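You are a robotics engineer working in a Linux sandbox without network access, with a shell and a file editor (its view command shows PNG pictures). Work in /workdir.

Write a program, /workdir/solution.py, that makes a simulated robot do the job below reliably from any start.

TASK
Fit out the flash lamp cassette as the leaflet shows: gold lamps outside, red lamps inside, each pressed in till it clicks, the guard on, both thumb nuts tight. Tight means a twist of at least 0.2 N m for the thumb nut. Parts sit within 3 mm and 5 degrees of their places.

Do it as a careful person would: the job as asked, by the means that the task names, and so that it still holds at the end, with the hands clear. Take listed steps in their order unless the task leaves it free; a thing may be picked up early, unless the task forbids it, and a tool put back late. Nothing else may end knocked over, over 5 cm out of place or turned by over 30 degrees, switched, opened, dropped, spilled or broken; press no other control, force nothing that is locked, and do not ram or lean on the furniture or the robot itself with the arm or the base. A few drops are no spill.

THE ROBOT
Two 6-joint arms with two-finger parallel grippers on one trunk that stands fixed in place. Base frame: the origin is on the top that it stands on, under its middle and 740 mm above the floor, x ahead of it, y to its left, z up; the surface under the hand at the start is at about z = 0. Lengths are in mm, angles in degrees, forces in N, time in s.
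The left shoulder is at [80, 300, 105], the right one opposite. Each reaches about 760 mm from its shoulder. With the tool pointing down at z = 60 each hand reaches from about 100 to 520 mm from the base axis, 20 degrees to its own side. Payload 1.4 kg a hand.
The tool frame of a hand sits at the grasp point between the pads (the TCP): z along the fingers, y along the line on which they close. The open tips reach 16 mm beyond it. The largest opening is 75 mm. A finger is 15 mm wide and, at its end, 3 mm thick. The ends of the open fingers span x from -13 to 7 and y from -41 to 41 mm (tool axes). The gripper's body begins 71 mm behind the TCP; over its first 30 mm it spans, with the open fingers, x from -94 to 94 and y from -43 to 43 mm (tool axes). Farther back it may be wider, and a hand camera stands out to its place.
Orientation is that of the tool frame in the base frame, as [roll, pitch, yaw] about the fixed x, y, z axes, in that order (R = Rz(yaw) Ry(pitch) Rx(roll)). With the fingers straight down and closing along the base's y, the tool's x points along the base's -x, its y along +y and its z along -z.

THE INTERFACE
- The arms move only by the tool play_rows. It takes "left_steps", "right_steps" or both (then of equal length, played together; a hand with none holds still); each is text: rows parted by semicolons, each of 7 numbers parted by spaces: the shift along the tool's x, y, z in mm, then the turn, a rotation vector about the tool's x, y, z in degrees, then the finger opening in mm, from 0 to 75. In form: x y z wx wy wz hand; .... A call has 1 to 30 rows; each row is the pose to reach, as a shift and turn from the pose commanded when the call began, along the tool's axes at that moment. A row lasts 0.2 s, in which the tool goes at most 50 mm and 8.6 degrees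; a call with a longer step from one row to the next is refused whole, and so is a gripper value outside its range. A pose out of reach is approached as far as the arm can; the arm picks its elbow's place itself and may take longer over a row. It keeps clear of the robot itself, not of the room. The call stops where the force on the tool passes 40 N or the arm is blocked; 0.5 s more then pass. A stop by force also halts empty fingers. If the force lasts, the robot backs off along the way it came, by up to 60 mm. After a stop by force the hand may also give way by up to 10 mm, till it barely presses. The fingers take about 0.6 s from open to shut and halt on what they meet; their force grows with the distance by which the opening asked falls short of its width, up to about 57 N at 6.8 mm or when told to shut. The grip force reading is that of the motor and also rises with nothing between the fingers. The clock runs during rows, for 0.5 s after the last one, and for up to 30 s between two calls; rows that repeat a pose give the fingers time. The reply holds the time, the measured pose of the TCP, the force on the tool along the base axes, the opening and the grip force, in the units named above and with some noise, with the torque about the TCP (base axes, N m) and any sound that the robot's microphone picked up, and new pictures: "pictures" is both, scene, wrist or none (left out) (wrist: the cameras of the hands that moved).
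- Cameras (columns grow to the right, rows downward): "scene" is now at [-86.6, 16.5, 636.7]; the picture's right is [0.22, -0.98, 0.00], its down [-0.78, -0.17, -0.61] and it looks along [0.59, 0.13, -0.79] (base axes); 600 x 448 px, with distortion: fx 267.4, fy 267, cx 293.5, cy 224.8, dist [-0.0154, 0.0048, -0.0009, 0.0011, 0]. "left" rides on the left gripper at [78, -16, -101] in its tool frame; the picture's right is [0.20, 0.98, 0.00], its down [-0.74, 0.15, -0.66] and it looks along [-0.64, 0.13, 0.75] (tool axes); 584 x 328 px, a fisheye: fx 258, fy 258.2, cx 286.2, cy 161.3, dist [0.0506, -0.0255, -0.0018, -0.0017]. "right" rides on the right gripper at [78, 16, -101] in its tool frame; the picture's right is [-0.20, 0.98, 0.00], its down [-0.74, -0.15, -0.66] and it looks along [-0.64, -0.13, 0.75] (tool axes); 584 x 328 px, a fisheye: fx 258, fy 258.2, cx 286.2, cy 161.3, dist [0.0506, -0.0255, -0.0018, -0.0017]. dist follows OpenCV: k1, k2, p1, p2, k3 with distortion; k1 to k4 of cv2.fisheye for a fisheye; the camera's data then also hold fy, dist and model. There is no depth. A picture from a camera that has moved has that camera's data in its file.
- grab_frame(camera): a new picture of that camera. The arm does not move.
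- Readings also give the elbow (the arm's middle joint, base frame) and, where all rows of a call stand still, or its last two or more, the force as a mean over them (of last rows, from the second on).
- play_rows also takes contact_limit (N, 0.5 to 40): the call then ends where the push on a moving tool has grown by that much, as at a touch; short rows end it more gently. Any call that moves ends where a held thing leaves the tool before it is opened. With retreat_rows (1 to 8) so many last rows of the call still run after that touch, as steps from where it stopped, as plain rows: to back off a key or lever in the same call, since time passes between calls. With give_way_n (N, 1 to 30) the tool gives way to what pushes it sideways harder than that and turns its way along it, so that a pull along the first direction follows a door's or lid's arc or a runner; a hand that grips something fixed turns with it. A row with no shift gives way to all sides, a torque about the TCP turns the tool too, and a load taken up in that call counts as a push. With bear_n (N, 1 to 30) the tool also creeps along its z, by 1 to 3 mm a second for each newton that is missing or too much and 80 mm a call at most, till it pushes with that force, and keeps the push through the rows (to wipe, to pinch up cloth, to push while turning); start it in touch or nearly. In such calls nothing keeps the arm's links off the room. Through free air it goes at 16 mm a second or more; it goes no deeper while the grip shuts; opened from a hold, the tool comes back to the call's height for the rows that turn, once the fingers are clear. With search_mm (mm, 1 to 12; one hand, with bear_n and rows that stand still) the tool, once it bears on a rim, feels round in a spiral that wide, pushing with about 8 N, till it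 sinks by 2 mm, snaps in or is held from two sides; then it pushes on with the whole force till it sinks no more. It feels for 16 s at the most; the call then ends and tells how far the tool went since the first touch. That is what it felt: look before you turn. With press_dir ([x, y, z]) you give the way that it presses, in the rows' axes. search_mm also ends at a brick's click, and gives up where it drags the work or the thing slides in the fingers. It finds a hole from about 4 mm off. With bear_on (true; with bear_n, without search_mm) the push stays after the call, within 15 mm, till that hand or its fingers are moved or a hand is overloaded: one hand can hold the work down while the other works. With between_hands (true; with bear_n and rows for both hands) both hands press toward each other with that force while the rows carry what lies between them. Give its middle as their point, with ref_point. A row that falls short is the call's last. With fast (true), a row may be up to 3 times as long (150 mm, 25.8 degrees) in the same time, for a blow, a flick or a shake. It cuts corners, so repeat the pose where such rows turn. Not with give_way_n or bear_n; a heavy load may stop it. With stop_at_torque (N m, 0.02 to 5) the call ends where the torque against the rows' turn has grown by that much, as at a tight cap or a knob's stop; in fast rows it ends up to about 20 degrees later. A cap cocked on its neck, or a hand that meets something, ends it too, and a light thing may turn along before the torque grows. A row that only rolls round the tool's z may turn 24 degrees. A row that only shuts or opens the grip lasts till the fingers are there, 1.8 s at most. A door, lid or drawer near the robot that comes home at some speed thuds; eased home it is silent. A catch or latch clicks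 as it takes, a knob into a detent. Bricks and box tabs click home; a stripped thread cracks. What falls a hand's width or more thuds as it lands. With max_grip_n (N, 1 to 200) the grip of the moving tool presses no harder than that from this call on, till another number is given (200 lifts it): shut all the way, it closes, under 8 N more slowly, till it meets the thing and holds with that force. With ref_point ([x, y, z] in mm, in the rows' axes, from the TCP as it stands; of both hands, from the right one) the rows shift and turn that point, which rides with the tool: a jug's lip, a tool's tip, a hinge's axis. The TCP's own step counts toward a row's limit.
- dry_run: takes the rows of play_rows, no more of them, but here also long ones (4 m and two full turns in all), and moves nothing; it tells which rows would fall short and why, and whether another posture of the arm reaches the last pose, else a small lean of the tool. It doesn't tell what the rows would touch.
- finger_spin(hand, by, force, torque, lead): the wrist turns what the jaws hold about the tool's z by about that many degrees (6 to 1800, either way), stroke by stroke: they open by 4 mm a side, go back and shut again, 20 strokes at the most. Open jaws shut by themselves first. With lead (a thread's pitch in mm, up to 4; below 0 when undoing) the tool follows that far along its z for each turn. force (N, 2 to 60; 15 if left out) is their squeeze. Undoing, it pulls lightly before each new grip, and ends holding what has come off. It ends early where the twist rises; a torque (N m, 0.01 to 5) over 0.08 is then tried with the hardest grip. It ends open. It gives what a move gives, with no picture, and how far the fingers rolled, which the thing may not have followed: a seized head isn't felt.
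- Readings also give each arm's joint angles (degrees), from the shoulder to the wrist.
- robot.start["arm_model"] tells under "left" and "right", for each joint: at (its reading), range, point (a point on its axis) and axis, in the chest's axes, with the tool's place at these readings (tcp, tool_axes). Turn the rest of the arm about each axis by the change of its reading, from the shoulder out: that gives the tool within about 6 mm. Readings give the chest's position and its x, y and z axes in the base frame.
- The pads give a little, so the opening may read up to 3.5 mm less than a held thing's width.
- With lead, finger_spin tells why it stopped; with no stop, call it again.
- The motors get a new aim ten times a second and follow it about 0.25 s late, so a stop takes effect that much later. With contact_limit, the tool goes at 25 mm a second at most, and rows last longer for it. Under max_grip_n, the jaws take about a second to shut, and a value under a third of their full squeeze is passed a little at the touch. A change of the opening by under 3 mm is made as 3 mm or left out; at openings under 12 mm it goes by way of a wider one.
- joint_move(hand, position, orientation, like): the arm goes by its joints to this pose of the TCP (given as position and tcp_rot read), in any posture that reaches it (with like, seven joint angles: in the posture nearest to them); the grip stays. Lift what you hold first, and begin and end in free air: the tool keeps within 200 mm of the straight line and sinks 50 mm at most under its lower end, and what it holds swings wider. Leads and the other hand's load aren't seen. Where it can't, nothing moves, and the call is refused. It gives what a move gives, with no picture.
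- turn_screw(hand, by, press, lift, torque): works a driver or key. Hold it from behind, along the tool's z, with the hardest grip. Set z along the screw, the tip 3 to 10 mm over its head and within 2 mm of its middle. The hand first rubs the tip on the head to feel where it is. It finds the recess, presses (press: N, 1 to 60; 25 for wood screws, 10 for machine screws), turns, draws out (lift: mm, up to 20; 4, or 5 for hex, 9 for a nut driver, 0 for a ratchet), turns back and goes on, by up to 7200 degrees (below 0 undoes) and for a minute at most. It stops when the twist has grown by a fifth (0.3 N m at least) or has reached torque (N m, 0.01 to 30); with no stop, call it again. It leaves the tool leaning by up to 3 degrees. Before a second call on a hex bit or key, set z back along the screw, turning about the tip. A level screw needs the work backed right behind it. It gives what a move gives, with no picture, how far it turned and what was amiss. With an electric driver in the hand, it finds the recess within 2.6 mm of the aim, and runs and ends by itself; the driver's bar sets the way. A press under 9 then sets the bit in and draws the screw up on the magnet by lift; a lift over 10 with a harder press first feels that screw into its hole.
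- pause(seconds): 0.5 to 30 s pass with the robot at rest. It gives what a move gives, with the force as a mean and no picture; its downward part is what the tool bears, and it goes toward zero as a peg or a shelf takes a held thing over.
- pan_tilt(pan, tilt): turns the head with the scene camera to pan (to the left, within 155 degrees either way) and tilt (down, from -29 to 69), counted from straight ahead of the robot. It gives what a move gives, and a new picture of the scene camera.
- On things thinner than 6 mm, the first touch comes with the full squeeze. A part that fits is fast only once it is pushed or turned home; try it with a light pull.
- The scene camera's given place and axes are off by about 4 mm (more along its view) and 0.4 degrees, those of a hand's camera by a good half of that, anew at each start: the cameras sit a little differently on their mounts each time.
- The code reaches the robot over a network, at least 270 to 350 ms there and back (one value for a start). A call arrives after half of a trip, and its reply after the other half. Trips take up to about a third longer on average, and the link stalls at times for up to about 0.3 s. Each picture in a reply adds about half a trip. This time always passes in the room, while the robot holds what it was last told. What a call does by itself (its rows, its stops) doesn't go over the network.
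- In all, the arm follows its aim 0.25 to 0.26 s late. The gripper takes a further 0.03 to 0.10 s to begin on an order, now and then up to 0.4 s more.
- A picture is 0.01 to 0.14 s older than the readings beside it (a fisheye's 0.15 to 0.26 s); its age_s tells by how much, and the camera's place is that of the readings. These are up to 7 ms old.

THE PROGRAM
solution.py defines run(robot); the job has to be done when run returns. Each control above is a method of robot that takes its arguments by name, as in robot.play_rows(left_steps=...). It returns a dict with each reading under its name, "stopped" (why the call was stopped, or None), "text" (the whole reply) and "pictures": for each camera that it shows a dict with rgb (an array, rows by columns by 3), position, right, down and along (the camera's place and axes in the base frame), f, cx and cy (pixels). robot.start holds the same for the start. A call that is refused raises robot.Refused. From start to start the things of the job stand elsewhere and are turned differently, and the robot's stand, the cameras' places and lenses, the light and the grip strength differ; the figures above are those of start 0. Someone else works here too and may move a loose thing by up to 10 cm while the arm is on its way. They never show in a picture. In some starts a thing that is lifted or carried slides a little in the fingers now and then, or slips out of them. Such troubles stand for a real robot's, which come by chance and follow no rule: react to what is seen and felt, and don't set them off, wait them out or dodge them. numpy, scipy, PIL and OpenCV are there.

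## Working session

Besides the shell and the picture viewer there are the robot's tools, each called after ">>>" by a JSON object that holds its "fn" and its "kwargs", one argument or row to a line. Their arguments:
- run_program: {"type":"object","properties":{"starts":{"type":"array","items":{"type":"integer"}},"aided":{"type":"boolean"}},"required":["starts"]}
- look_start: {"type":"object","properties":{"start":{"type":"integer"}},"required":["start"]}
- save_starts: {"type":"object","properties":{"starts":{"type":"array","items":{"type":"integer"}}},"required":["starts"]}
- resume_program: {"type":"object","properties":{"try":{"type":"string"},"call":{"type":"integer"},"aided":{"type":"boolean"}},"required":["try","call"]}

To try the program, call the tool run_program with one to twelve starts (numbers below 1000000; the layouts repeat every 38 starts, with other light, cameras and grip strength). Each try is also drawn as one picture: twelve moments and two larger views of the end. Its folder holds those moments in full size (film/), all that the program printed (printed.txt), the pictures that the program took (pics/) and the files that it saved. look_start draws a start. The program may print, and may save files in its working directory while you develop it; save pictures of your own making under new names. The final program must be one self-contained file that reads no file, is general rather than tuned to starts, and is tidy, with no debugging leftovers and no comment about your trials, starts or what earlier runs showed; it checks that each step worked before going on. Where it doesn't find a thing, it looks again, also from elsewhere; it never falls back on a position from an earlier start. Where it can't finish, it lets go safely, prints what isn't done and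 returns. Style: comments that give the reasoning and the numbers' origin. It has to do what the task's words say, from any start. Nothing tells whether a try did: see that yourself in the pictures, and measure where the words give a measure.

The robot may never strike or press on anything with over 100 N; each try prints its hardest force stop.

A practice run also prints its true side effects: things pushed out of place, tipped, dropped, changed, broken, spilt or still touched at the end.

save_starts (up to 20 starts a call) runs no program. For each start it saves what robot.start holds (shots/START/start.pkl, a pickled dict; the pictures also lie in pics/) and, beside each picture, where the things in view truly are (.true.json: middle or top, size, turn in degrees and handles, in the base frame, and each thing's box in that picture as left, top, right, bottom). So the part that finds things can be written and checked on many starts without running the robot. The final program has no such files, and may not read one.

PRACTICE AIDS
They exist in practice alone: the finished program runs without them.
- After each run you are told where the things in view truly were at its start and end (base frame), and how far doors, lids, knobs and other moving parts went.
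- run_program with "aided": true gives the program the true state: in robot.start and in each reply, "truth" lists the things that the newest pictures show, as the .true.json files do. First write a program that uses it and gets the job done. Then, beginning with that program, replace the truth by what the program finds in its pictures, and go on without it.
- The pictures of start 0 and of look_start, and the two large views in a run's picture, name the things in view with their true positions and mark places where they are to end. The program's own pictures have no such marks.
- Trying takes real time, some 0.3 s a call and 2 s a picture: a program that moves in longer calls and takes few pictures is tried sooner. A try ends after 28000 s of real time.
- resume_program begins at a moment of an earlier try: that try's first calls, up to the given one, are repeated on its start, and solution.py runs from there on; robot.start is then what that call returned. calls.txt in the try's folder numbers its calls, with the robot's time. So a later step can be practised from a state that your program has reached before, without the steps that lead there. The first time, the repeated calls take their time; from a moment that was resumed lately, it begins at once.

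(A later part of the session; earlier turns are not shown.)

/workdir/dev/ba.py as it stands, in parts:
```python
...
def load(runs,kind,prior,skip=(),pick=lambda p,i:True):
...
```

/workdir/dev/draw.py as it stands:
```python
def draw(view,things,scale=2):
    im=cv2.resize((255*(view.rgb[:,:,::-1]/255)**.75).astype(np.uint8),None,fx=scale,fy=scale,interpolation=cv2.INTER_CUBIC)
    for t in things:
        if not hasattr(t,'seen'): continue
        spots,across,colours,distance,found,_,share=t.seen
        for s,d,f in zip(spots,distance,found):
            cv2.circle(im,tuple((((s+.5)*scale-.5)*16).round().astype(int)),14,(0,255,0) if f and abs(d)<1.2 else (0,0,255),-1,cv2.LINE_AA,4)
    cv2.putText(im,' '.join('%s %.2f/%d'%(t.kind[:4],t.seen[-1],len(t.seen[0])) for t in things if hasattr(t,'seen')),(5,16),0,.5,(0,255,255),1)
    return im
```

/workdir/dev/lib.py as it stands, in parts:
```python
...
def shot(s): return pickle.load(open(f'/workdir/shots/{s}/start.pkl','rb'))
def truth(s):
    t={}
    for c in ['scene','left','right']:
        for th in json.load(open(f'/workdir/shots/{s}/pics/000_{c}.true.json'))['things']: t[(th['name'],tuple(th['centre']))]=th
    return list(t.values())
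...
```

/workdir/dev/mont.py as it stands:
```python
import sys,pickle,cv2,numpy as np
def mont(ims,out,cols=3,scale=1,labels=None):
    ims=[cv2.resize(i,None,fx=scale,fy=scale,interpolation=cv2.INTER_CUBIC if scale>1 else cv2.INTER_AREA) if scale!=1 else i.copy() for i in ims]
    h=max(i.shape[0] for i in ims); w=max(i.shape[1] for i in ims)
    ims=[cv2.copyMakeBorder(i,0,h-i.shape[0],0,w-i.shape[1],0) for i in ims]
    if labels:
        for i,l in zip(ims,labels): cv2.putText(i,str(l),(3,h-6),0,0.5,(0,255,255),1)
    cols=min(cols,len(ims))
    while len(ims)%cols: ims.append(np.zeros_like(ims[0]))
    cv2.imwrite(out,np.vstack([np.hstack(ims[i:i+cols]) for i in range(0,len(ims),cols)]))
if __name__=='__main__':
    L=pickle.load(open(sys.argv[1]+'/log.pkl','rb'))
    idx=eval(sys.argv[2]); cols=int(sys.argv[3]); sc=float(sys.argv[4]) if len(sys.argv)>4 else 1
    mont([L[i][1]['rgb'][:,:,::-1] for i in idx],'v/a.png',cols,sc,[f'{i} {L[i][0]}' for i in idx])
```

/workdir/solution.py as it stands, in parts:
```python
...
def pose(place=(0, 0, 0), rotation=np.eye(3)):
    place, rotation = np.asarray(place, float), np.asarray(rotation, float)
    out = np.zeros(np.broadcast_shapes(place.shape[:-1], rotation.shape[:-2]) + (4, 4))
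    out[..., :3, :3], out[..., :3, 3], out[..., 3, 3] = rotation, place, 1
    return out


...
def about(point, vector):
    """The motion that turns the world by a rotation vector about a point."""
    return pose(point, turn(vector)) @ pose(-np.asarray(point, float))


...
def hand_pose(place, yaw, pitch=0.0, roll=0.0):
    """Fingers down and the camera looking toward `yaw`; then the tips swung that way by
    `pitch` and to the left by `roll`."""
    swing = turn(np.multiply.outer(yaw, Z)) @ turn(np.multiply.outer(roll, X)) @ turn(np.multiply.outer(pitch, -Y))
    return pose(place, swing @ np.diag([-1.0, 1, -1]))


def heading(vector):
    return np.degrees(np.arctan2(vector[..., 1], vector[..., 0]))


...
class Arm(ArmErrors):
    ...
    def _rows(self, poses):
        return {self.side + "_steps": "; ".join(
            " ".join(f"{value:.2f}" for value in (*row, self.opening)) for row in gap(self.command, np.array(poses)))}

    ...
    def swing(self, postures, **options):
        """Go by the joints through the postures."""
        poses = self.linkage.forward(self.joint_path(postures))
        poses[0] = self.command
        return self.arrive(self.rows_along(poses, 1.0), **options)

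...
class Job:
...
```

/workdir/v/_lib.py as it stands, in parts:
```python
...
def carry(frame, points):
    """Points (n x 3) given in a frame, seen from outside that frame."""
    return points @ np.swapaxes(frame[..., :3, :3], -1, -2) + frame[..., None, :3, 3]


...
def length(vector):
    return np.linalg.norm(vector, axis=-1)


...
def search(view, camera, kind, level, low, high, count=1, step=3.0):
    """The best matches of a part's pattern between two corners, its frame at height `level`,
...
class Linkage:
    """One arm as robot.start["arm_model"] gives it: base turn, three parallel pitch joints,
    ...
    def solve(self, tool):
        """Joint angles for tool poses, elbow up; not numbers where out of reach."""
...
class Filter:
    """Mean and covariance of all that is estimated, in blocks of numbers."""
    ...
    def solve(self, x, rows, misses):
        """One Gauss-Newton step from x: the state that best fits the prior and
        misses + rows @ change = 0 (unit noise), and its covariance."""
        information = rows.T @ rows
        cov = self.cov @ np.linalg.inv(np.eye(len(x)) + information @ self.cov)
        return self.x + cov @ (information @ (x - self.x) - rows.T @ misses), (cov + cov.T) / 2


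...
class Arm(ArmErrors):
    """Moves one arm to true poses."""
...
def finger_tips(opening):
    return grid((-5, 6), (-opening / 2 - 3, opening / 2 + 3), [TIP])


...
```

```bash
cd /workdir && cat dev/lib.py; cat > dev/t44.py <<'E'
exec(open('/workdir/dev/lib.py').read())
for n in range(38):
    s=shot(n); T=truth(n); out=[]
    for t in T:
        c=np.array(t['centre'][:2]); d=[length(c-f) for f in ((80,300),(80,-300))]
        if t['name'] in('thumb nut',) and min(d)<190: out.append('nut %s r=%d'%(c,min(d)))
        if t['name'] in('quartz lamp','lamp guard') and min(d)<190: out.append('%s %s/%d r=%d'%(t['name'][-5:],c,t['yaw'],min(d)))
    print(n,sum(t['name']=='thumb nut' for t in T),'; '.join(out))
L=Linkage(shot(0),'left'); print(L.limits,L.shoulder,L.upper,L.fore,L.link,L.hand,L.senses)
E
python3 dev/t44.py; python3 - <<'E'
import pickle,glob
for r in ('020_start0','020_start5','019_start0'):
    f=open('/workdir/runs/%s/rec.pkl'%r,'rb')
    k=0
    while True:
        try: rec=pickle.load(f)
        except EOFError: break
        if rec[0]=='dry_run' and k<5: print(r,rec[1]['text'][:600].replace('\n',' | '),rec[2]); k+=1
E
```

```text
import glob,pickle,json,sys,time
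sys.path.insert(0,'/workdir/dev')
_src=''.join(open(f).read() for f in sorted(glob.glob('/workdir/src/[a-y]_*.py')))
open('/workdir/v/_lib.py','w').write(_src)
exec(compile(_src,'/workdir/v/_lib.py','exec'))
from mont import mont
np.set_printoptions(precision=2,suppress=True,linewidth=220)
def shot(s): return pickle.load(open(f'/workdir/shots/{s}/start.pkl','rb'))
def truth(s):
    t={}
    for c in ['scene','left','right']:
        for th in json.load(open(f'/workdir/shots/{s}/pics/000_{c}.true.json'))['things']: t[(th['name'],tuple(th['centre']))]=th
    return list(t.values())
def given(p): return pose(p['position'],Rotation.from_matrix(np.array([p['right'],p['down'],p['along']]).T).as_matrix())
exec(open('/workdir/dev/draw.py').read())
0 2 nut [161. 306.] r=81
1 2 nut [228. 288.] r=148
2 2 
3 2  lamp [ 240. -310.]/126 r=160; nut [128. 234.] r=81
4 2  lamp [ 137. -134.]/-77 r=175
5 2  lamp [ 146. -158.]/166 r=156; nut [165. 246.] r=100
6 2  lamp [ 217. -404.]/69 r=172
7 2 nut [145. 260.] r=76
8 2 nut [141. 225.] r=96; nut [224. 393.] r=171
9 2  lamp [  70. -168.]/163 r=132; nut [ 91. 142.] r=158; nut [137. 453.] r=163
10 1 nut [197. 342.] r=124
11 2 
12 2  lamp [ 226. -300.]/-48 r=146; nut [109. 175.] r=128
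13 2  lamp [ 191. -305.]/113 r=111; nut [196. 224.] r=138
14 2  lamp [ 191. -415.]/46 r=159
15 2 nut [144. 203.] r=116
16 2 nut [153. 303.] r=73
17 2  lamp [ 192. -371.]/126 r=132; nut [215. 382.] r=157
18 2 
19 2  lamp [102. 152.]/162 r=149; nut [106. 467.] r=169
20 2 nut [151. 255.] r=84
21 1 nut [177. 202.] r=137
22 2  lamp [ 209. -300.]/77 r=129
23 2 nut [193. 299.] r=113
24 2 nut [182. 166.] r=168
25 2  lamp [143. 142.]/76 r=170; nut [165. 373.] r=112
26 2 
27 2 nut [141. 231.] r=92
28 1  lamp [ 241. -249.]/-101 r=168
29 2 nut [234. 368.] r=168
30 2  lamp [ 232. -329.]/-97 r=154
31 2  lamp [ 132. -132.]/84 r=175; nut [177. 284.] r=98; nut [ 57. 473.] r=174
32 2  lamp [ 208. -349.]/64 r=137
33 2  lamp [ 235. -263.]/-104 r=159
34 2 nut [180. 210.] r=134
35 2  lamp [ 222. -184.]/-90 r=183; nut [156. 275.] r=80; nut [236. 285.] r=156
36 2 nut [244. 314.] r=164
37 2  lamp [ 235. -298.]/-70 r=155; nut [108. 411.] r=114; nut [206. 435.] r=184
[[-148.  173.]
 [ -88.  118.]
 [  28.  175.]
 [ -88.   88.]
 [   2.  178.]
 [-118.  118.]] [ 20. 105.] [  0.   264.07] [245.    59.95] [74.06  0.  ] [ 44.01   0.02 166.25] [-1.  1.  1.  1.  1. -1.]
019_start0 left hand would fall short: row 1 (row 1: the arm would meet the robot's body; short by 71.0 mm and 5.0 degrees; another posture of the arm reaches the last pose) {'left_steps': '-55.24 55.70 87.43 -6.41 1.17 4.16 75.00'}
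019_start0 left hand would fall short: row 1 (row 1: the arm would meet the robot's body; short by 74.0 mm and 8.0 degrees; no clear posture reaches the last pose from here; it does with the tool turned by [-15.0, -2.0, 2.0] degrees about the base axes) {'left_steps': '-55.78 54.88 86.93 -6.10 -8.97 4.60 75.00'}
019_start0 left hand would fall short: row 1 (row 1: the arm would meet the robot's body; short by 77.0 mm and 5.0 degrees; no clear posture reaches the last pose from here; it does with the tool turned by [-13.0, 7.0, 0.0] degrees about the base axes) {'left_steps': '-55.42 54.89 87.33 -3.43 -4.37 -5.22 75.00'}
```

View /workdir/start0/pics/000_scene.png

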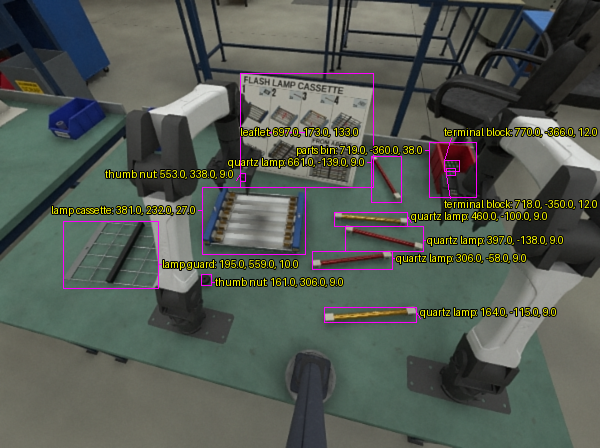

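```bash
cd /workdir && cat > dev/x5.py <<'E'
def run(robot):
    job = Job(robot); left, right = job.arms
    out = open('dry.pkl', 'wb')
    for arm in job.arms: arm.swing([arm.cruise + arm.linkage.senses * [0 if arm is left else -30, 0, 0, 0, 0, 0]])
    def test(arm, key, tools):
        try: t = robot.dry_run(**arm._rows(tools))['text']
        except robot.Refused as e: t = 'REFUSED ' + str(e)
        pickle.dump((key, tools, t), out); out.flush()
    F = left.linkage.foot
    for yaw in (0, 30, 50, 70, 90, 105, 120, 135, 150, -30, -60, -90, -120, -150):
        for lean in (0, 10, 20, 30, 40):
            for side in ((-20, 0, 20) if yaw > 0 else (0,)):
                R = about((0, 0, 0), Y * lean) @ about((0, 0, 0), X * side) @ hand_pose((0, 0, 0), yaw)
                test(left, ('own', yaw, lean, side), [pose(F + (r, 0, 18)) @ R for r in (230, 180, 160, 140, 130, 120, 110, 100, 90, 80, 70, 60)])
    # across, in front of the pole
    for arm in job.arms:
        s = np.sign(arm.linkage.foot[1])
        if arm is right: left.swing([left.cruise + left.linkage.senses * [55, 0, 0, 0, 0, 0]]); right.swing([right.cruise])
        for y in (200, 100, 0, -100, -150, -200, -250, -300, -350):
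            for pitch in (10, 40):
                tools = []
                for x in (330, 260, 220, 200, 180, 160, 140, 120, 100, 80, 60, 40):
                    p = np.array([x, s * y, 18]); tools.append(hand_pose(p, heading(p - arm.linkage.foot), pitch))
                test(arm, ('cross', arm.side, y, pitch), tools)
E
(cat src/[a-y]_*.py dev/devtools.py dev/x5.py) > solution.py
```

```text
(no output)
```

>>> {"fn": "run_program", "kwargs": {
  "starts": [0],
  "aided": true
}}

```text
start 0: the program ran to its end; ended at 73 s after 190 calls; force stops 0; side effects: none; picture: runs/021_start0/film.png
truly, at the start (base frame, mm): lamp cassette middle [381.0, 232.0, 27.0], turned -83.0 degrees; lamp guard middle [195.0, 559.0, 10.0], turned 97.0 degrees; quartz lamp middle [164.0, -115.0, 9.0], turned -73.0 degrees; quartz lamp middle [306.0, -58.0, 9.0], turned -70.0 degrees; quartz lamp middle [397.0, -138.0, 9.0], turned -95.0 degrees; quartz lamp middle [661.0, -139.0, 9.0], turned -156.0 degrees; quartz lamp middle [460.0, -100.0, 9.0], turned -84.0 degrees; thumb nut middle [161.0, 306.0, 9.0], turned 121.0 degrees; thumb nut middle [553.0, 338.0, 9.0], turned -149.0 degrees; terminal block middle [666.0, -358.0, 12.0], turned 98.0 degrees; leaflet middle [697.0, 173.0, 133.0], turned -92.0 degrees; terminal block middle [718.0, -350.0, 12.0], turned 91.0 degrees; parts bin middle [719.0, -360.0, 38.0], turned -86.0 degrees; terminal block middle [770.0, -366.0, 12.0], turned 97.0 degrees
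truly, at the end (base frame, mm): lamp cassette middle [381.0, 232.0, 27.0], turned -83.0 degrees; lamp guard middle [195.0, 559.0, 10.0], turned 97.0 degrees; quartz lamp middle [164.0, -115.0, 9.0], turned -73.0 degrees; quartz lamp middle [306.0, -58.0, 9.0], turned -70.0 degrees; quartz lamp middle [397.0, -138.0, 9.0], turned -95.0 degrees; quartz lamp middle [661.0, -139.0, 9.0], turned -156.0 degrees; quartz lamp middle [460.0, -100.0, 9.0], turned -84.0 degrees; thumb nut middle [161.0, 306.0, 9.0], turned 121.0 degrees; thumb nut middle [553.0, 338.0, 9.0], turned -149.0 degrees; terminal block middle [666.0, -358.0, 12.0], turned 98.0 degrees; terminal block middle [718.0, -350.0, 12.0], turned 91.0 degrees; parts bin middle [719.0, -360.0, 38.0], turned -86.0 degrees; terminal block middle [770.0, -366.0, 12.0], turned 97.0 degrees
```

```bash
cd /workdir && cat > dev/t45.py <<'E'
exec(open('/workdir/dev/lib.py').read())
import re
f=open(glob.glob('/workdir/runs/021*')[0]+'/dry.pkl','rb'); D=[]
while True:
    try: D.append(pickle.load(f))
    except EOFError: break
print(D[0][2][:900]); print(D[32][2][:900])
def code(t,n):
    c=['.']*n
    for m in re.finditer(r'rows? ([\d, to-]+): ([^;]*);',t):
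        pass
    return c
E
python3 dev/t45.py
```

```text
left hand would fall short: row 3, 4, 5, 6, 7, 8, 9, 10, 11, 12 (row 3: the arm would meet the robot's body; short by 5.0 mm and 0.0 degrees; no clear posture reaches the last pose from here)
left hand would fall short: row 11, 12 (row 11: the arm would meet the robot's body; short by 8.0 mm and 0.0 degrees; no clear posture reaches the last pose from here)
```

```bash
cd /workdir && cat > dev/t45.py <<'E'
exec(open('/workdir/dev/lib.py').read())
import re
f=open(glob.glob('/workdir/runs/021*')[0]+'/dry.pkl','rb'); D=[]
while True:
    try: D.append(pickle.load(f))
    except EOFError: break
L=Linkage(shot(0),'left')
rs=(230, 180, 160, 140, 130, 120, 110, 100, 90, 80, 70, 60); xs=(330, 260, 220, 200, 180, 160, 140, 120, 100, 80, 60, 40)
res={}
for key,tools,t in D:
    m=re.search(r'fall short: row ([\d, ]+) \(row \d+: ([^;]*); short by ([\d.]+) mm and ([\d.]+)',t)
    v=rs if key[0]=='own' else xs
    if not m: res[key]='  ok   ' if 'every' in t else t[:20]; continue
    rows=[int(a) for a in m[1].split(',')]
    why='B' if 'body' in m[2] else 'L' if 'limit' in m[2] else 'R' if 'reach' in m[2] else m[2]
    res[key]='%3d%s%-3s'%(v[rows[0]-1]+float(m[3]) if rows[0]>1 else 999,why,'*' if len(rows)!=13-rows[0] else '')
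print(set(re.findall(r'\(row \d+: ([^;]*);',' '.join(d[2] for d in D))))
for yaw in (0, 30, 50, 70, 90, 105, 120, 135, 150, -30, -60, -90, -120, -150):
    print('%4d'%yaw,' | '.join(' '.join(res.get(('own',yaw,lean,side),'') for lean in (0,10,20,30,40)) for side in ((0,-20,20) if yaw>0 else (0,))))
for s in ('left','right'):
    for p in (10,40): print(s,p,' '.join('%d:%s'%(y,res['cross',s,y,p]) for y in (200, 100, 0, -100, -150, -200, -250, -300, -350)))
E
python3 dev/t45.py
```

```text
{'joint 4 at its end (1 is at the shoulder)', 'joint 4, 6 at its end (1 is at the shoulder)', "the arm can't take that pose from this posture", "the arm would meet the robot's body", 'joint 6 at its end (1 is at the shoulder)', 'the arm is stretched'}
   0 165B    145B    125B    104B     86B   
  30 108B     72B      ok      ok      ok    | 131B    106B     85B     64B      ok    |  95B     81B     66B      ok      ok   
  50 108B     96B     84B     75B     75B    |  92B     80B     75B     75B     78B    | 117B    104B     90B     76B     72B   
  70 127B    115B    102B     91B     85B    | 111B    104B     95B     87B     85B    | 129B    116B    105B     91B     83B   
  90 131B    120B    108B     95B     85B    | 125B    115B    105B     94B     85B    | 132B    120B    106B     94B     85B   
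 105 136B    125B    112B     98B     86B    | 126B    117B    108B     95B     85B    | 141B    128B    114B     98B    999joint 4 at its end (1 is at the shoulder)*  
 120 149B    139B    125B    112B     98B    | 143B    128B    119B    108B    999joint 4 at its end (1 is at the shoulder)*   | 999joint 6 at its end (1 is at the shoulder)    999joint 6 at its end (1 is at the shoulder)    999joint 6 at its end (1 is at the shoulder)    999joint 6 at its end (1 is at the shoulder)    999joint 4 at its end (1 is at the shoulder)   
 135 999joint 6 at its end (1 is at the shoulder)    999joint 6 at its end (1 is at the shoulder)    999joint 6 at its end (1 is at the shoulder)    999joint 6 at its end (1 is at the shoulder)    999joint 4, 6 at its end (1 is at the shoulder)    | 153B    152B    144B    129B    999joint 4 at its end (1 is at the shoulder)*   | 999joint 6 at its end (1 is at the shoulder)    999joint 6 at its end (1 is at the shoulder)    999joint 6 at its end (1 is at the shoulder)    999joint 6 at its end (1 is at the shoulder)    999joint 4, 6 at its end (1 is at the shoulder)   
 150 999joint 6 at its end (1 is at the shoulder)    999joint 6 at its end (1 is at the shoulder)    999joint 6 at its end (1 is at the shoulder)    999joint 6 at its end (1 is at the shoulder)    999joint 4, 6 at its end (1 is at the shoulder)    | 999joint 6 at its end (1 is at the shoulder)    999joint 6 at its end (1 is at the shoulder)    999joint 6 at its end (1 is at the shoulder)    999joint 6 at its end (1 is at the shoulder)    999joint 4 at its end (1 is at the shoulder)    | 999joint 6 at its end (1 is at the shoulder)    999joint 6 at its end (1 is at the shoulder)    999joint 6 at its end (1 is at the shoulder)    999joint 6 at its end (1 is at the shoulder)    999joint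 6 at its end (1 is at the shoulder)   
 -30 157B    139B    120B     99B     81B   
 -60 118B    108B     96B     84B     80B   
 -90 127B    118B    106B     94B     85B   
-120 150B    140B    127B    112B     98B   
-150 999joint 6 at its end (1 is at the shoulder)    999joint 6 at its end (1 is at the shoulder)    999joint 6 at its end (1 is at the shoulder)    999joint 6 at its end (1 is at the shoulder)    999joint 4, 6 at its end (1 is at the shoulder)   
left 10 200:218B    100: 85B    0:107B    -100: 52B    -150:999the arm can't take that pose from this posture*   -200:999joint 4 at its end (1 is at the shoulder)    -250:999joint 4 at its end (1 is at the shoulder)    -300:999joint 4 at its end (1 is at the shoulder)    -350:999joint 4 at its end (1 is at the shoulder)   
left 40 200:249B    100:204B    0:112B    -100: 86B    -150: 98B    -200:151B    -250:177B    -300:999the arm is stretched*   -350:999the arm is stretched   
right 10 200:215B    100: 84B    0:106B    -100: 50B    -150:999joint 4 at its end (1 is at the shoulder)*   -200:999joint 4 at its end (1 is at the shoulder)    -250:999joint 4 at its end (1 is at the shoulder)    -300:999joint 4 at its end (1 is at the shoulder)    -350:999joint 4 at its end (1 is at the shoulder)   
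right 40 200:248B    100:203B    0:111B    -100: 86B    -150: 96B    -200:150B    -250:177B    -300:999the arm is stretched*   -350:999the arm is stretched   
```

```bash
cd /workdir && cat >> dev/t45.py <<'E'
print()
class Rb: start=shot(0)
arm=Arm(Rb,'left',Filter())
body=np.concatenate([arm.body,finger_tips(75)])
for key,tools,t in D:
    if key[0]!='own' or 'B' not in res[key][:4] or key[3]!=0 and key[1] not in (30,50): continue
    r=float(res[key][:3]); T=tools[0].copy(); T[0,3]=80+r
    P=carry(T,body); d=length((P-L.foot)[:,:2]); i=d.argmin(); w=carry(T,-L.hand[None])[0]
    if key[2] in (0,20,40): print(key[1:],r,'corner',i,body[i].round(),'d %.0f z %.0f'%(d[i],P[i,2]),'wrist r %.0f'%length((w-L.foot)[:2]),L.solve(T).round())
E
python3 dev/t45.py | tail -n +20
```

```text
(0, 0, 0) 165.0 corner 10 [ 113.   -2. -104.] d 72 z 122 wrist r 229 [  0.  -4. 134.  50.  90.   0.]
(0, 20, 0) 125.0 corner 10 [ 113.   -2. -104.] d 75 z 154 wrist r 243 [  0.   8. 129.  63.  90.   0.]
(0, 40, 0) 86.0 corner 10 [ 113.   -2. -104.] d 87 z 170 wrist r 247 [  0.  21. 127.  72.  90.   0.]
(30, 0, -20) 131.0 corner 10 [ 113.   -2. -104.] d 57 z 136 wrist r 204 [-22.  -5. 139.  54.  72.   6.]
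(30, 0, 0) 108.0 corner 11 [ 98.   1. -87.] d 64 z 105 wrist r 168 [ -8. -19. 145.  54.  90.  22.]
(30, 0, 20) 95.0 corner 11 [ 98.   1. -87.] d 80 z 83 wrist r 157 [ 13. -20. 146.  58. 109.  44.]
(30, 20, -20) 85.0 corner 10 [ 113.   -2. -104.] d 57 z 162 wrist r 207 [-22.   5. 138.  64.  79.   9.]
(30, 20, 20) 66.0 corner 17 [ 6. 40. 16.] d 70 z 23 wrist r 181 [ 12.  -4. 142.  66. 106.  41.]
(50, 0, -20) 92.0 corner 12 [  82.    5. -132.] d 57 z 162 wrist r 166 [-32. -13. 147.  57.  73.  16.]
(50, 0, 0) 108.0 corner 13 [  67.    8. -114.] d 92 z 132 wrist r 160 [-12. -21. 146.  55.  90.  38.]
(50, 0, 20) 117.0 corner 5 [  5.  43. -71.] d 101 z 93 wrist r 167 [  9. -18. 144.  57. 110.  59.]
(50, 20, -20) 75.0 corner 17 [ 6. 40. 16.] d 57 z 9 wrist r 193 [-27.   2. 141.  64.  81.  24.]
(50, 20, 0) 84.0 corner 17 [ 6. 40. 16.] d 69 z 15 wrist r 190 [-10.  -4. 140.  64.  93.  40.]
(50, 20, 20) 90.0 corner 17 [ 6. 40. 16.] d 79 z 23 wrist r 196 [  7.  -2. 138.  66. 107.  57.]
(50, 40, -20) 78.0 corner 17 [ 6. 40. 16.] d 59 z 23 wrist r 230 [-23.  21. 131.  72.  85.  33.]
(50, 40, 0) 75.0 corner 17 [ 6. 40. 16.] d 62 z 28 wrist r 226 [ -9.  16. 132.  72.  95.  43.]
(50, 40, 20) 72.0 corner 17 [ 6. 40. 16.] d 66 z 35 wrist r 223 [  6.  16. 132.  74. 106.  55.]
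(70, 0, 0) 127.0 corner 5 [  5.  43. -71.] d 105 z 89 wrist r 167 [-14. -19. 145.  54.  90.  56.]
(70, 20, 0) 102.0 corner 17 [ 6. 40. 16.] d 79 z 17 wrist r 197 [-12.  -3. 138.  65.  94.  59.]
(70, 40, 0) 85.0 corner 17 [ 6. 40. 16.] d 65 z 32 wrist r 227 [-10.  14. 131.  74.  97.  62.]
(90, 0, 0) 131.0 corner 5 [  5.  43. -71.] d 108 z 89 wrist r 157 [-16. -22. 147.  55.  90.  74.]
(90, 20, 0) 108.0 corner 15 [-5. 40. 16.] d 85 z 17 wrist r 190 [-13.  -5. 139.  66.  95.  77.]
(90, 40, 0) 85.0 corner 15 [-5. 40. 16.] d 64 z 32 wrist r 216 [-12.  11. 133.  76.  98.  81.]
(105, 0, 0) 136.0 corner 3 [-45.  43. -71.] d 108 z 89 wrist r 151 [-16. -24. 148.  56.  90.  89.]
(105, 20, 0) 112.0 corner 15 [-5. 40. 16.] d 89 z 17 wrist r 183 [-13.  -8. 139.  68.  95.  92.]
(105, 40, 0) 86.0 corner 15 [-5. 40. 16.] d 65 z 32 wrist r 209 [-12.   8. 134.  77.  98.  96.]
(120, 0, 0) 149.0 corner 1 [-94.  43. -71.] d 104 z 89 wrist r 152 [-15. -23. 148.  55.  90. 105.]
(120, 20, 0) 125.0 corner 15 [-5. 40. 16.] d 105 z 16 wrist r 185 [-12.  -7. 138.  69.  94. 109.]
(120, 40, 0) 98.0 corner 15 [-5. 40. 16.] d 81 z 30 wrist r 211 [-10.   8. 132.  79.  97. 112.]
(-30, 0, 0) 157.0 corner 6 [ 104.  -43. -104.] d 67 z 122 wrist r 216 [  6.  -7. 136.  51.  90. -24.]
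(-30, 20, 0) 120.0 corner 6 [ 104.  -43. -104.] d 72 z 154 wrist r 234 [  5.   6. 131.  63.  88. -25.]
(-30, 40, 0) 81.0 corner 16 [  6. -40.  16.] d 78 z 22 wrist r 238 [  5.  19. 129.  72.  87. -26.]
(-60, 0, 0) 118.0 corner 7 [ 90. -40. -87.] d 82 z 105 wrist r 164 [ 13. -20. 146.  54.  90. -47.]
(-60, 20, 0) 96.0 corner 16 [  6. -40.  16.] d 76 z 16 wrist r 197 [ 11.  -3. 138.  64.  86. -50.]
(-60, 40, 0) 80.0 corner 16 [  6. -40.  16.] d 62 z 30 wrist r 227 [ 10.  15. 131.  73.  84. -53.]
(-90, 0, 0) 127.0 corner 4 [  5. -43. -71.] d 104 z 89 wrist r 153 [ 17. -23. 147.  55.  90. -73.]
(-90, 20, 0) 106.0 corner 14 [ -5. -40.  16.] d 83 z 17 wrist r 188 [ 14.  -6. 139.  66.  85. -77.]
(-90, 40, 0) 85.0 corner 14 [ -5. -40.  16.] d 64 z 32 wrist r 216 [ 12.  11. 133.  76.  82. -81.]
(-120, 0, 0) 150.0 corner 0 [-94. -43. -71.] d 105 z 89 wrist r 153 [  14.  -23.  148.   55.   90. -106.]
(-120, 20, 0) 127.0 corner 14 [ -5. -40.  16.] d 107 z 16 wrist r 187 [  12.   -7.  138.   69.   86. -109.]
(-120, 40, 0) 98.0 corner 14 [ -5. -40.  16.] d 81 z 30 wrist r 211 [  10.    8.  132.   79.   83. -112.]
```

```bash
cd /workdir && grep -n "PLAN nut\|STOPPED\|TROUBLE\|find nut\|DONE" runs/020_start0/log.txt runs/019_start0/log.txt | cut -c1-220; cat dev/t32.py | head -40
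```

```text
runs/020_start0/log.txt:53:TROUBLE the red lamp is not where it should be in the jaws
runs/020_start0/log.txt:98:DONE red lamp
runs/020_start0/log.txt:112:TROUBLE the red lamp has slipped out of the fingers
runs/020_start0/log.txt:164:DONE red lamp
runs/020_start0/log.txt:182:TROUBLE the red lamp is not where it should be in the jaws
runs/020_start0/log.txt:210:TROUBLE the red lamp is not where it should be in the jaws
runs/020_start0/log.txt:239:TROUBLE the red lamp is not where it should be in the jaws
runs/020_start0/log.txt:265:TROUBLE the red lamp is not where it should be in the jaws
runs/020_start0/log.txt:291:TROUBLE the red lamp is not where it should be in the jaws
runs/020_start0/log.txt:292:STOPPED a pose is out of the right arm's reach
runs/019_start0/log.txt:65:DONE red lamp
runs/019_start0/log.txt:138:TROUBLE the red lamp stays up on the rim of its place
runs/019_start0/log.txt:189:DONE red lamp
runs/019_start0/log.txt:211:TROUBLE the cassette is not where it was
runs/019_start0/log.txt:265:DONE red lamp
runs/019_start0/log.txt:284:TROUBLE the cassette is not where it was
runs/019_start0/log.txt:311:TROUBLE the cassette is not where it was
runs/019_start0/log.txt:338:TROUBLE the cassette is not where it was
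runs/019_start0/log.txt:365:TROUBLE the cassette is not where it was
runs/019_start0/log.txt:416:DONE gold lamp
runs/019_start0/log.txt:458:DONE gold lamp
runs/019_start0/log.txt:506:DONE guard
runs/019_start0/log.txt:511:find nut [np.float64(0.99)]
runs/019_start0/log.txt:512:  pic 120 find nut 1.00/32 | nut true [553 338   9]/-149/0 err [-10.2  -6.1  -0. ]
runs/019_start0/log.txt:513:PLAN nut left home cost 0.1 {'_pitch': 0.0} [542.8 331.9] -> [384.5 101.5] 190.0
runs/019_start0/log.txt:539:TROUBLE the thumb nut is not between the fingers
runs/019_start0/log.txt:547:find nut [np.float64(0.91)]
runs/019_start0/log.txt:548:  pic 129 find nut 1.00/31 | nut true [161 306   9]/121/0 err [-11.4  -6.   -0. ]
runs/019_start0/log.txt:549:PLAN nut left home cost inf {'_pitch': -20.0} [149.6 300. ] -> [384.8 101.9] 50.0
runs/019_start0/log.txt:583:TROUBLE no thumb nut was found within reach
runs/019_start0/log.txt:584:STOPPED fetch
# offline: plans for all layouts from the truth
exec(open('/workdir/dev/lib.py').read())
import types
def trace(*a): pass
EXTRA={10:[(110,430)],21:[(110,430)],28:[(110,430)]}
def colour(v,C,t):
    f=flat_pose(*t['centre'][:2],9,t['yaw']); px=v.pixels(carry(inverse(C)@f,grid(range(-70,71,10),[0],[0])))
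    return v.sample(v.classes['red'],px).mean()-v.sample(v.classes['gold'],px).mean()
for n in map(int,sys.argv[1:]) if sys.argv[1:] else range(38):
    s=shot(n); p=s['pictures']['scene']; C=given(p); v=View(p,lambda x:C,None); T=truth(n); t0=time.time()
    F=Filter(); r=types.SimpleNamespace(start=s); arms=[Arm(r,k,F) for k in ('left','right')]
    B=Bench(F,[a.linkage.foot for a in arms]); P=Planner(B,arms); B.chart(v,C)
    for t in T:
        if t['name']=='lamp cassette': B.cassette.put(flat_pose(*t['centre'][:2],0,t['yaw']),np.zeros(6))
        if t['name']=='leaflet': B.leaflet=flat_pose(*t['centre'][:2],0,t['yaw']+180)@pose([0,96,0])
        k={'quartz lamp':'lamp','lamp guard':'guard','thumb nut':'nut'}.get(t['name'])
        if k: B.loose.append(Sighting(('red' if colour(v,C,t)>=sorted(colour(v,C,u) for u in T if u['name']=='quartz lamp')[2] else 'gold') if k=='lamp' else k,1,flat_pose(*t['centre'][:2],9*(k=='lamp'),t['yaw'])))
    for e in EXTRA.get(n,[]): B.loose.append(Sighting('nut',1,flat_pose(*e,0,0)))
    pts=np.dstack([B.LOW+B.CELL*np.moveaxis(np.indices(B.bare.shape),0,-1),np.full(B.bare.shape,10)])
    B.bare[:]=(pts[...,0]>110)&(pts[...,0]<600)
    out=[]
    for kind,place in STEPS:
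        part=SORTS[kind](F,kind,B.cassette,place)
        for leg in range(3):
            cands=[]
            for sg in B.loose:
                if sg.kind==kind: part.put(sg.frame,np.zeros(6)); cands.append((P.plan(part,False).cost,sg))
            if not cands: out.append("NONE"); break
            sg=min(cands,key=lambda c:c[0])[1]; part.put(sg.frame,np.zeros(6)); pl=P.plan(part); B.loose=[l for l in B.loose if l is not sg]
            g=np.where((part.grips==pl.grip).all((1,2)))[0][0]
            d='%s%s%s%.1f(%d%s%s)'%(kind[:2],'' if pl.home else '>',pl.arm.side[0].upper(),pl.cost,part._pitch[g],',%d'%part._roll[g] if hasattr(part,'_roll') and part._roll[g] else '',' b%d'%part._back[g] if hasattr(part,'_back') and part._back[g] in (38,54,66) else ' s%d'%pl.sweep if pl.sweep else '')
            out.append(d)
            if pl.home or np.isinf(pl.cost): break
            B.loose.append(Sighting(kind,1,pl.target))
        if kind=='guard': B.cassette.extent=(135,104,62)
    print(n,' '.join(out),'%.0fs'%(time.time()-t0),flush=True)
```

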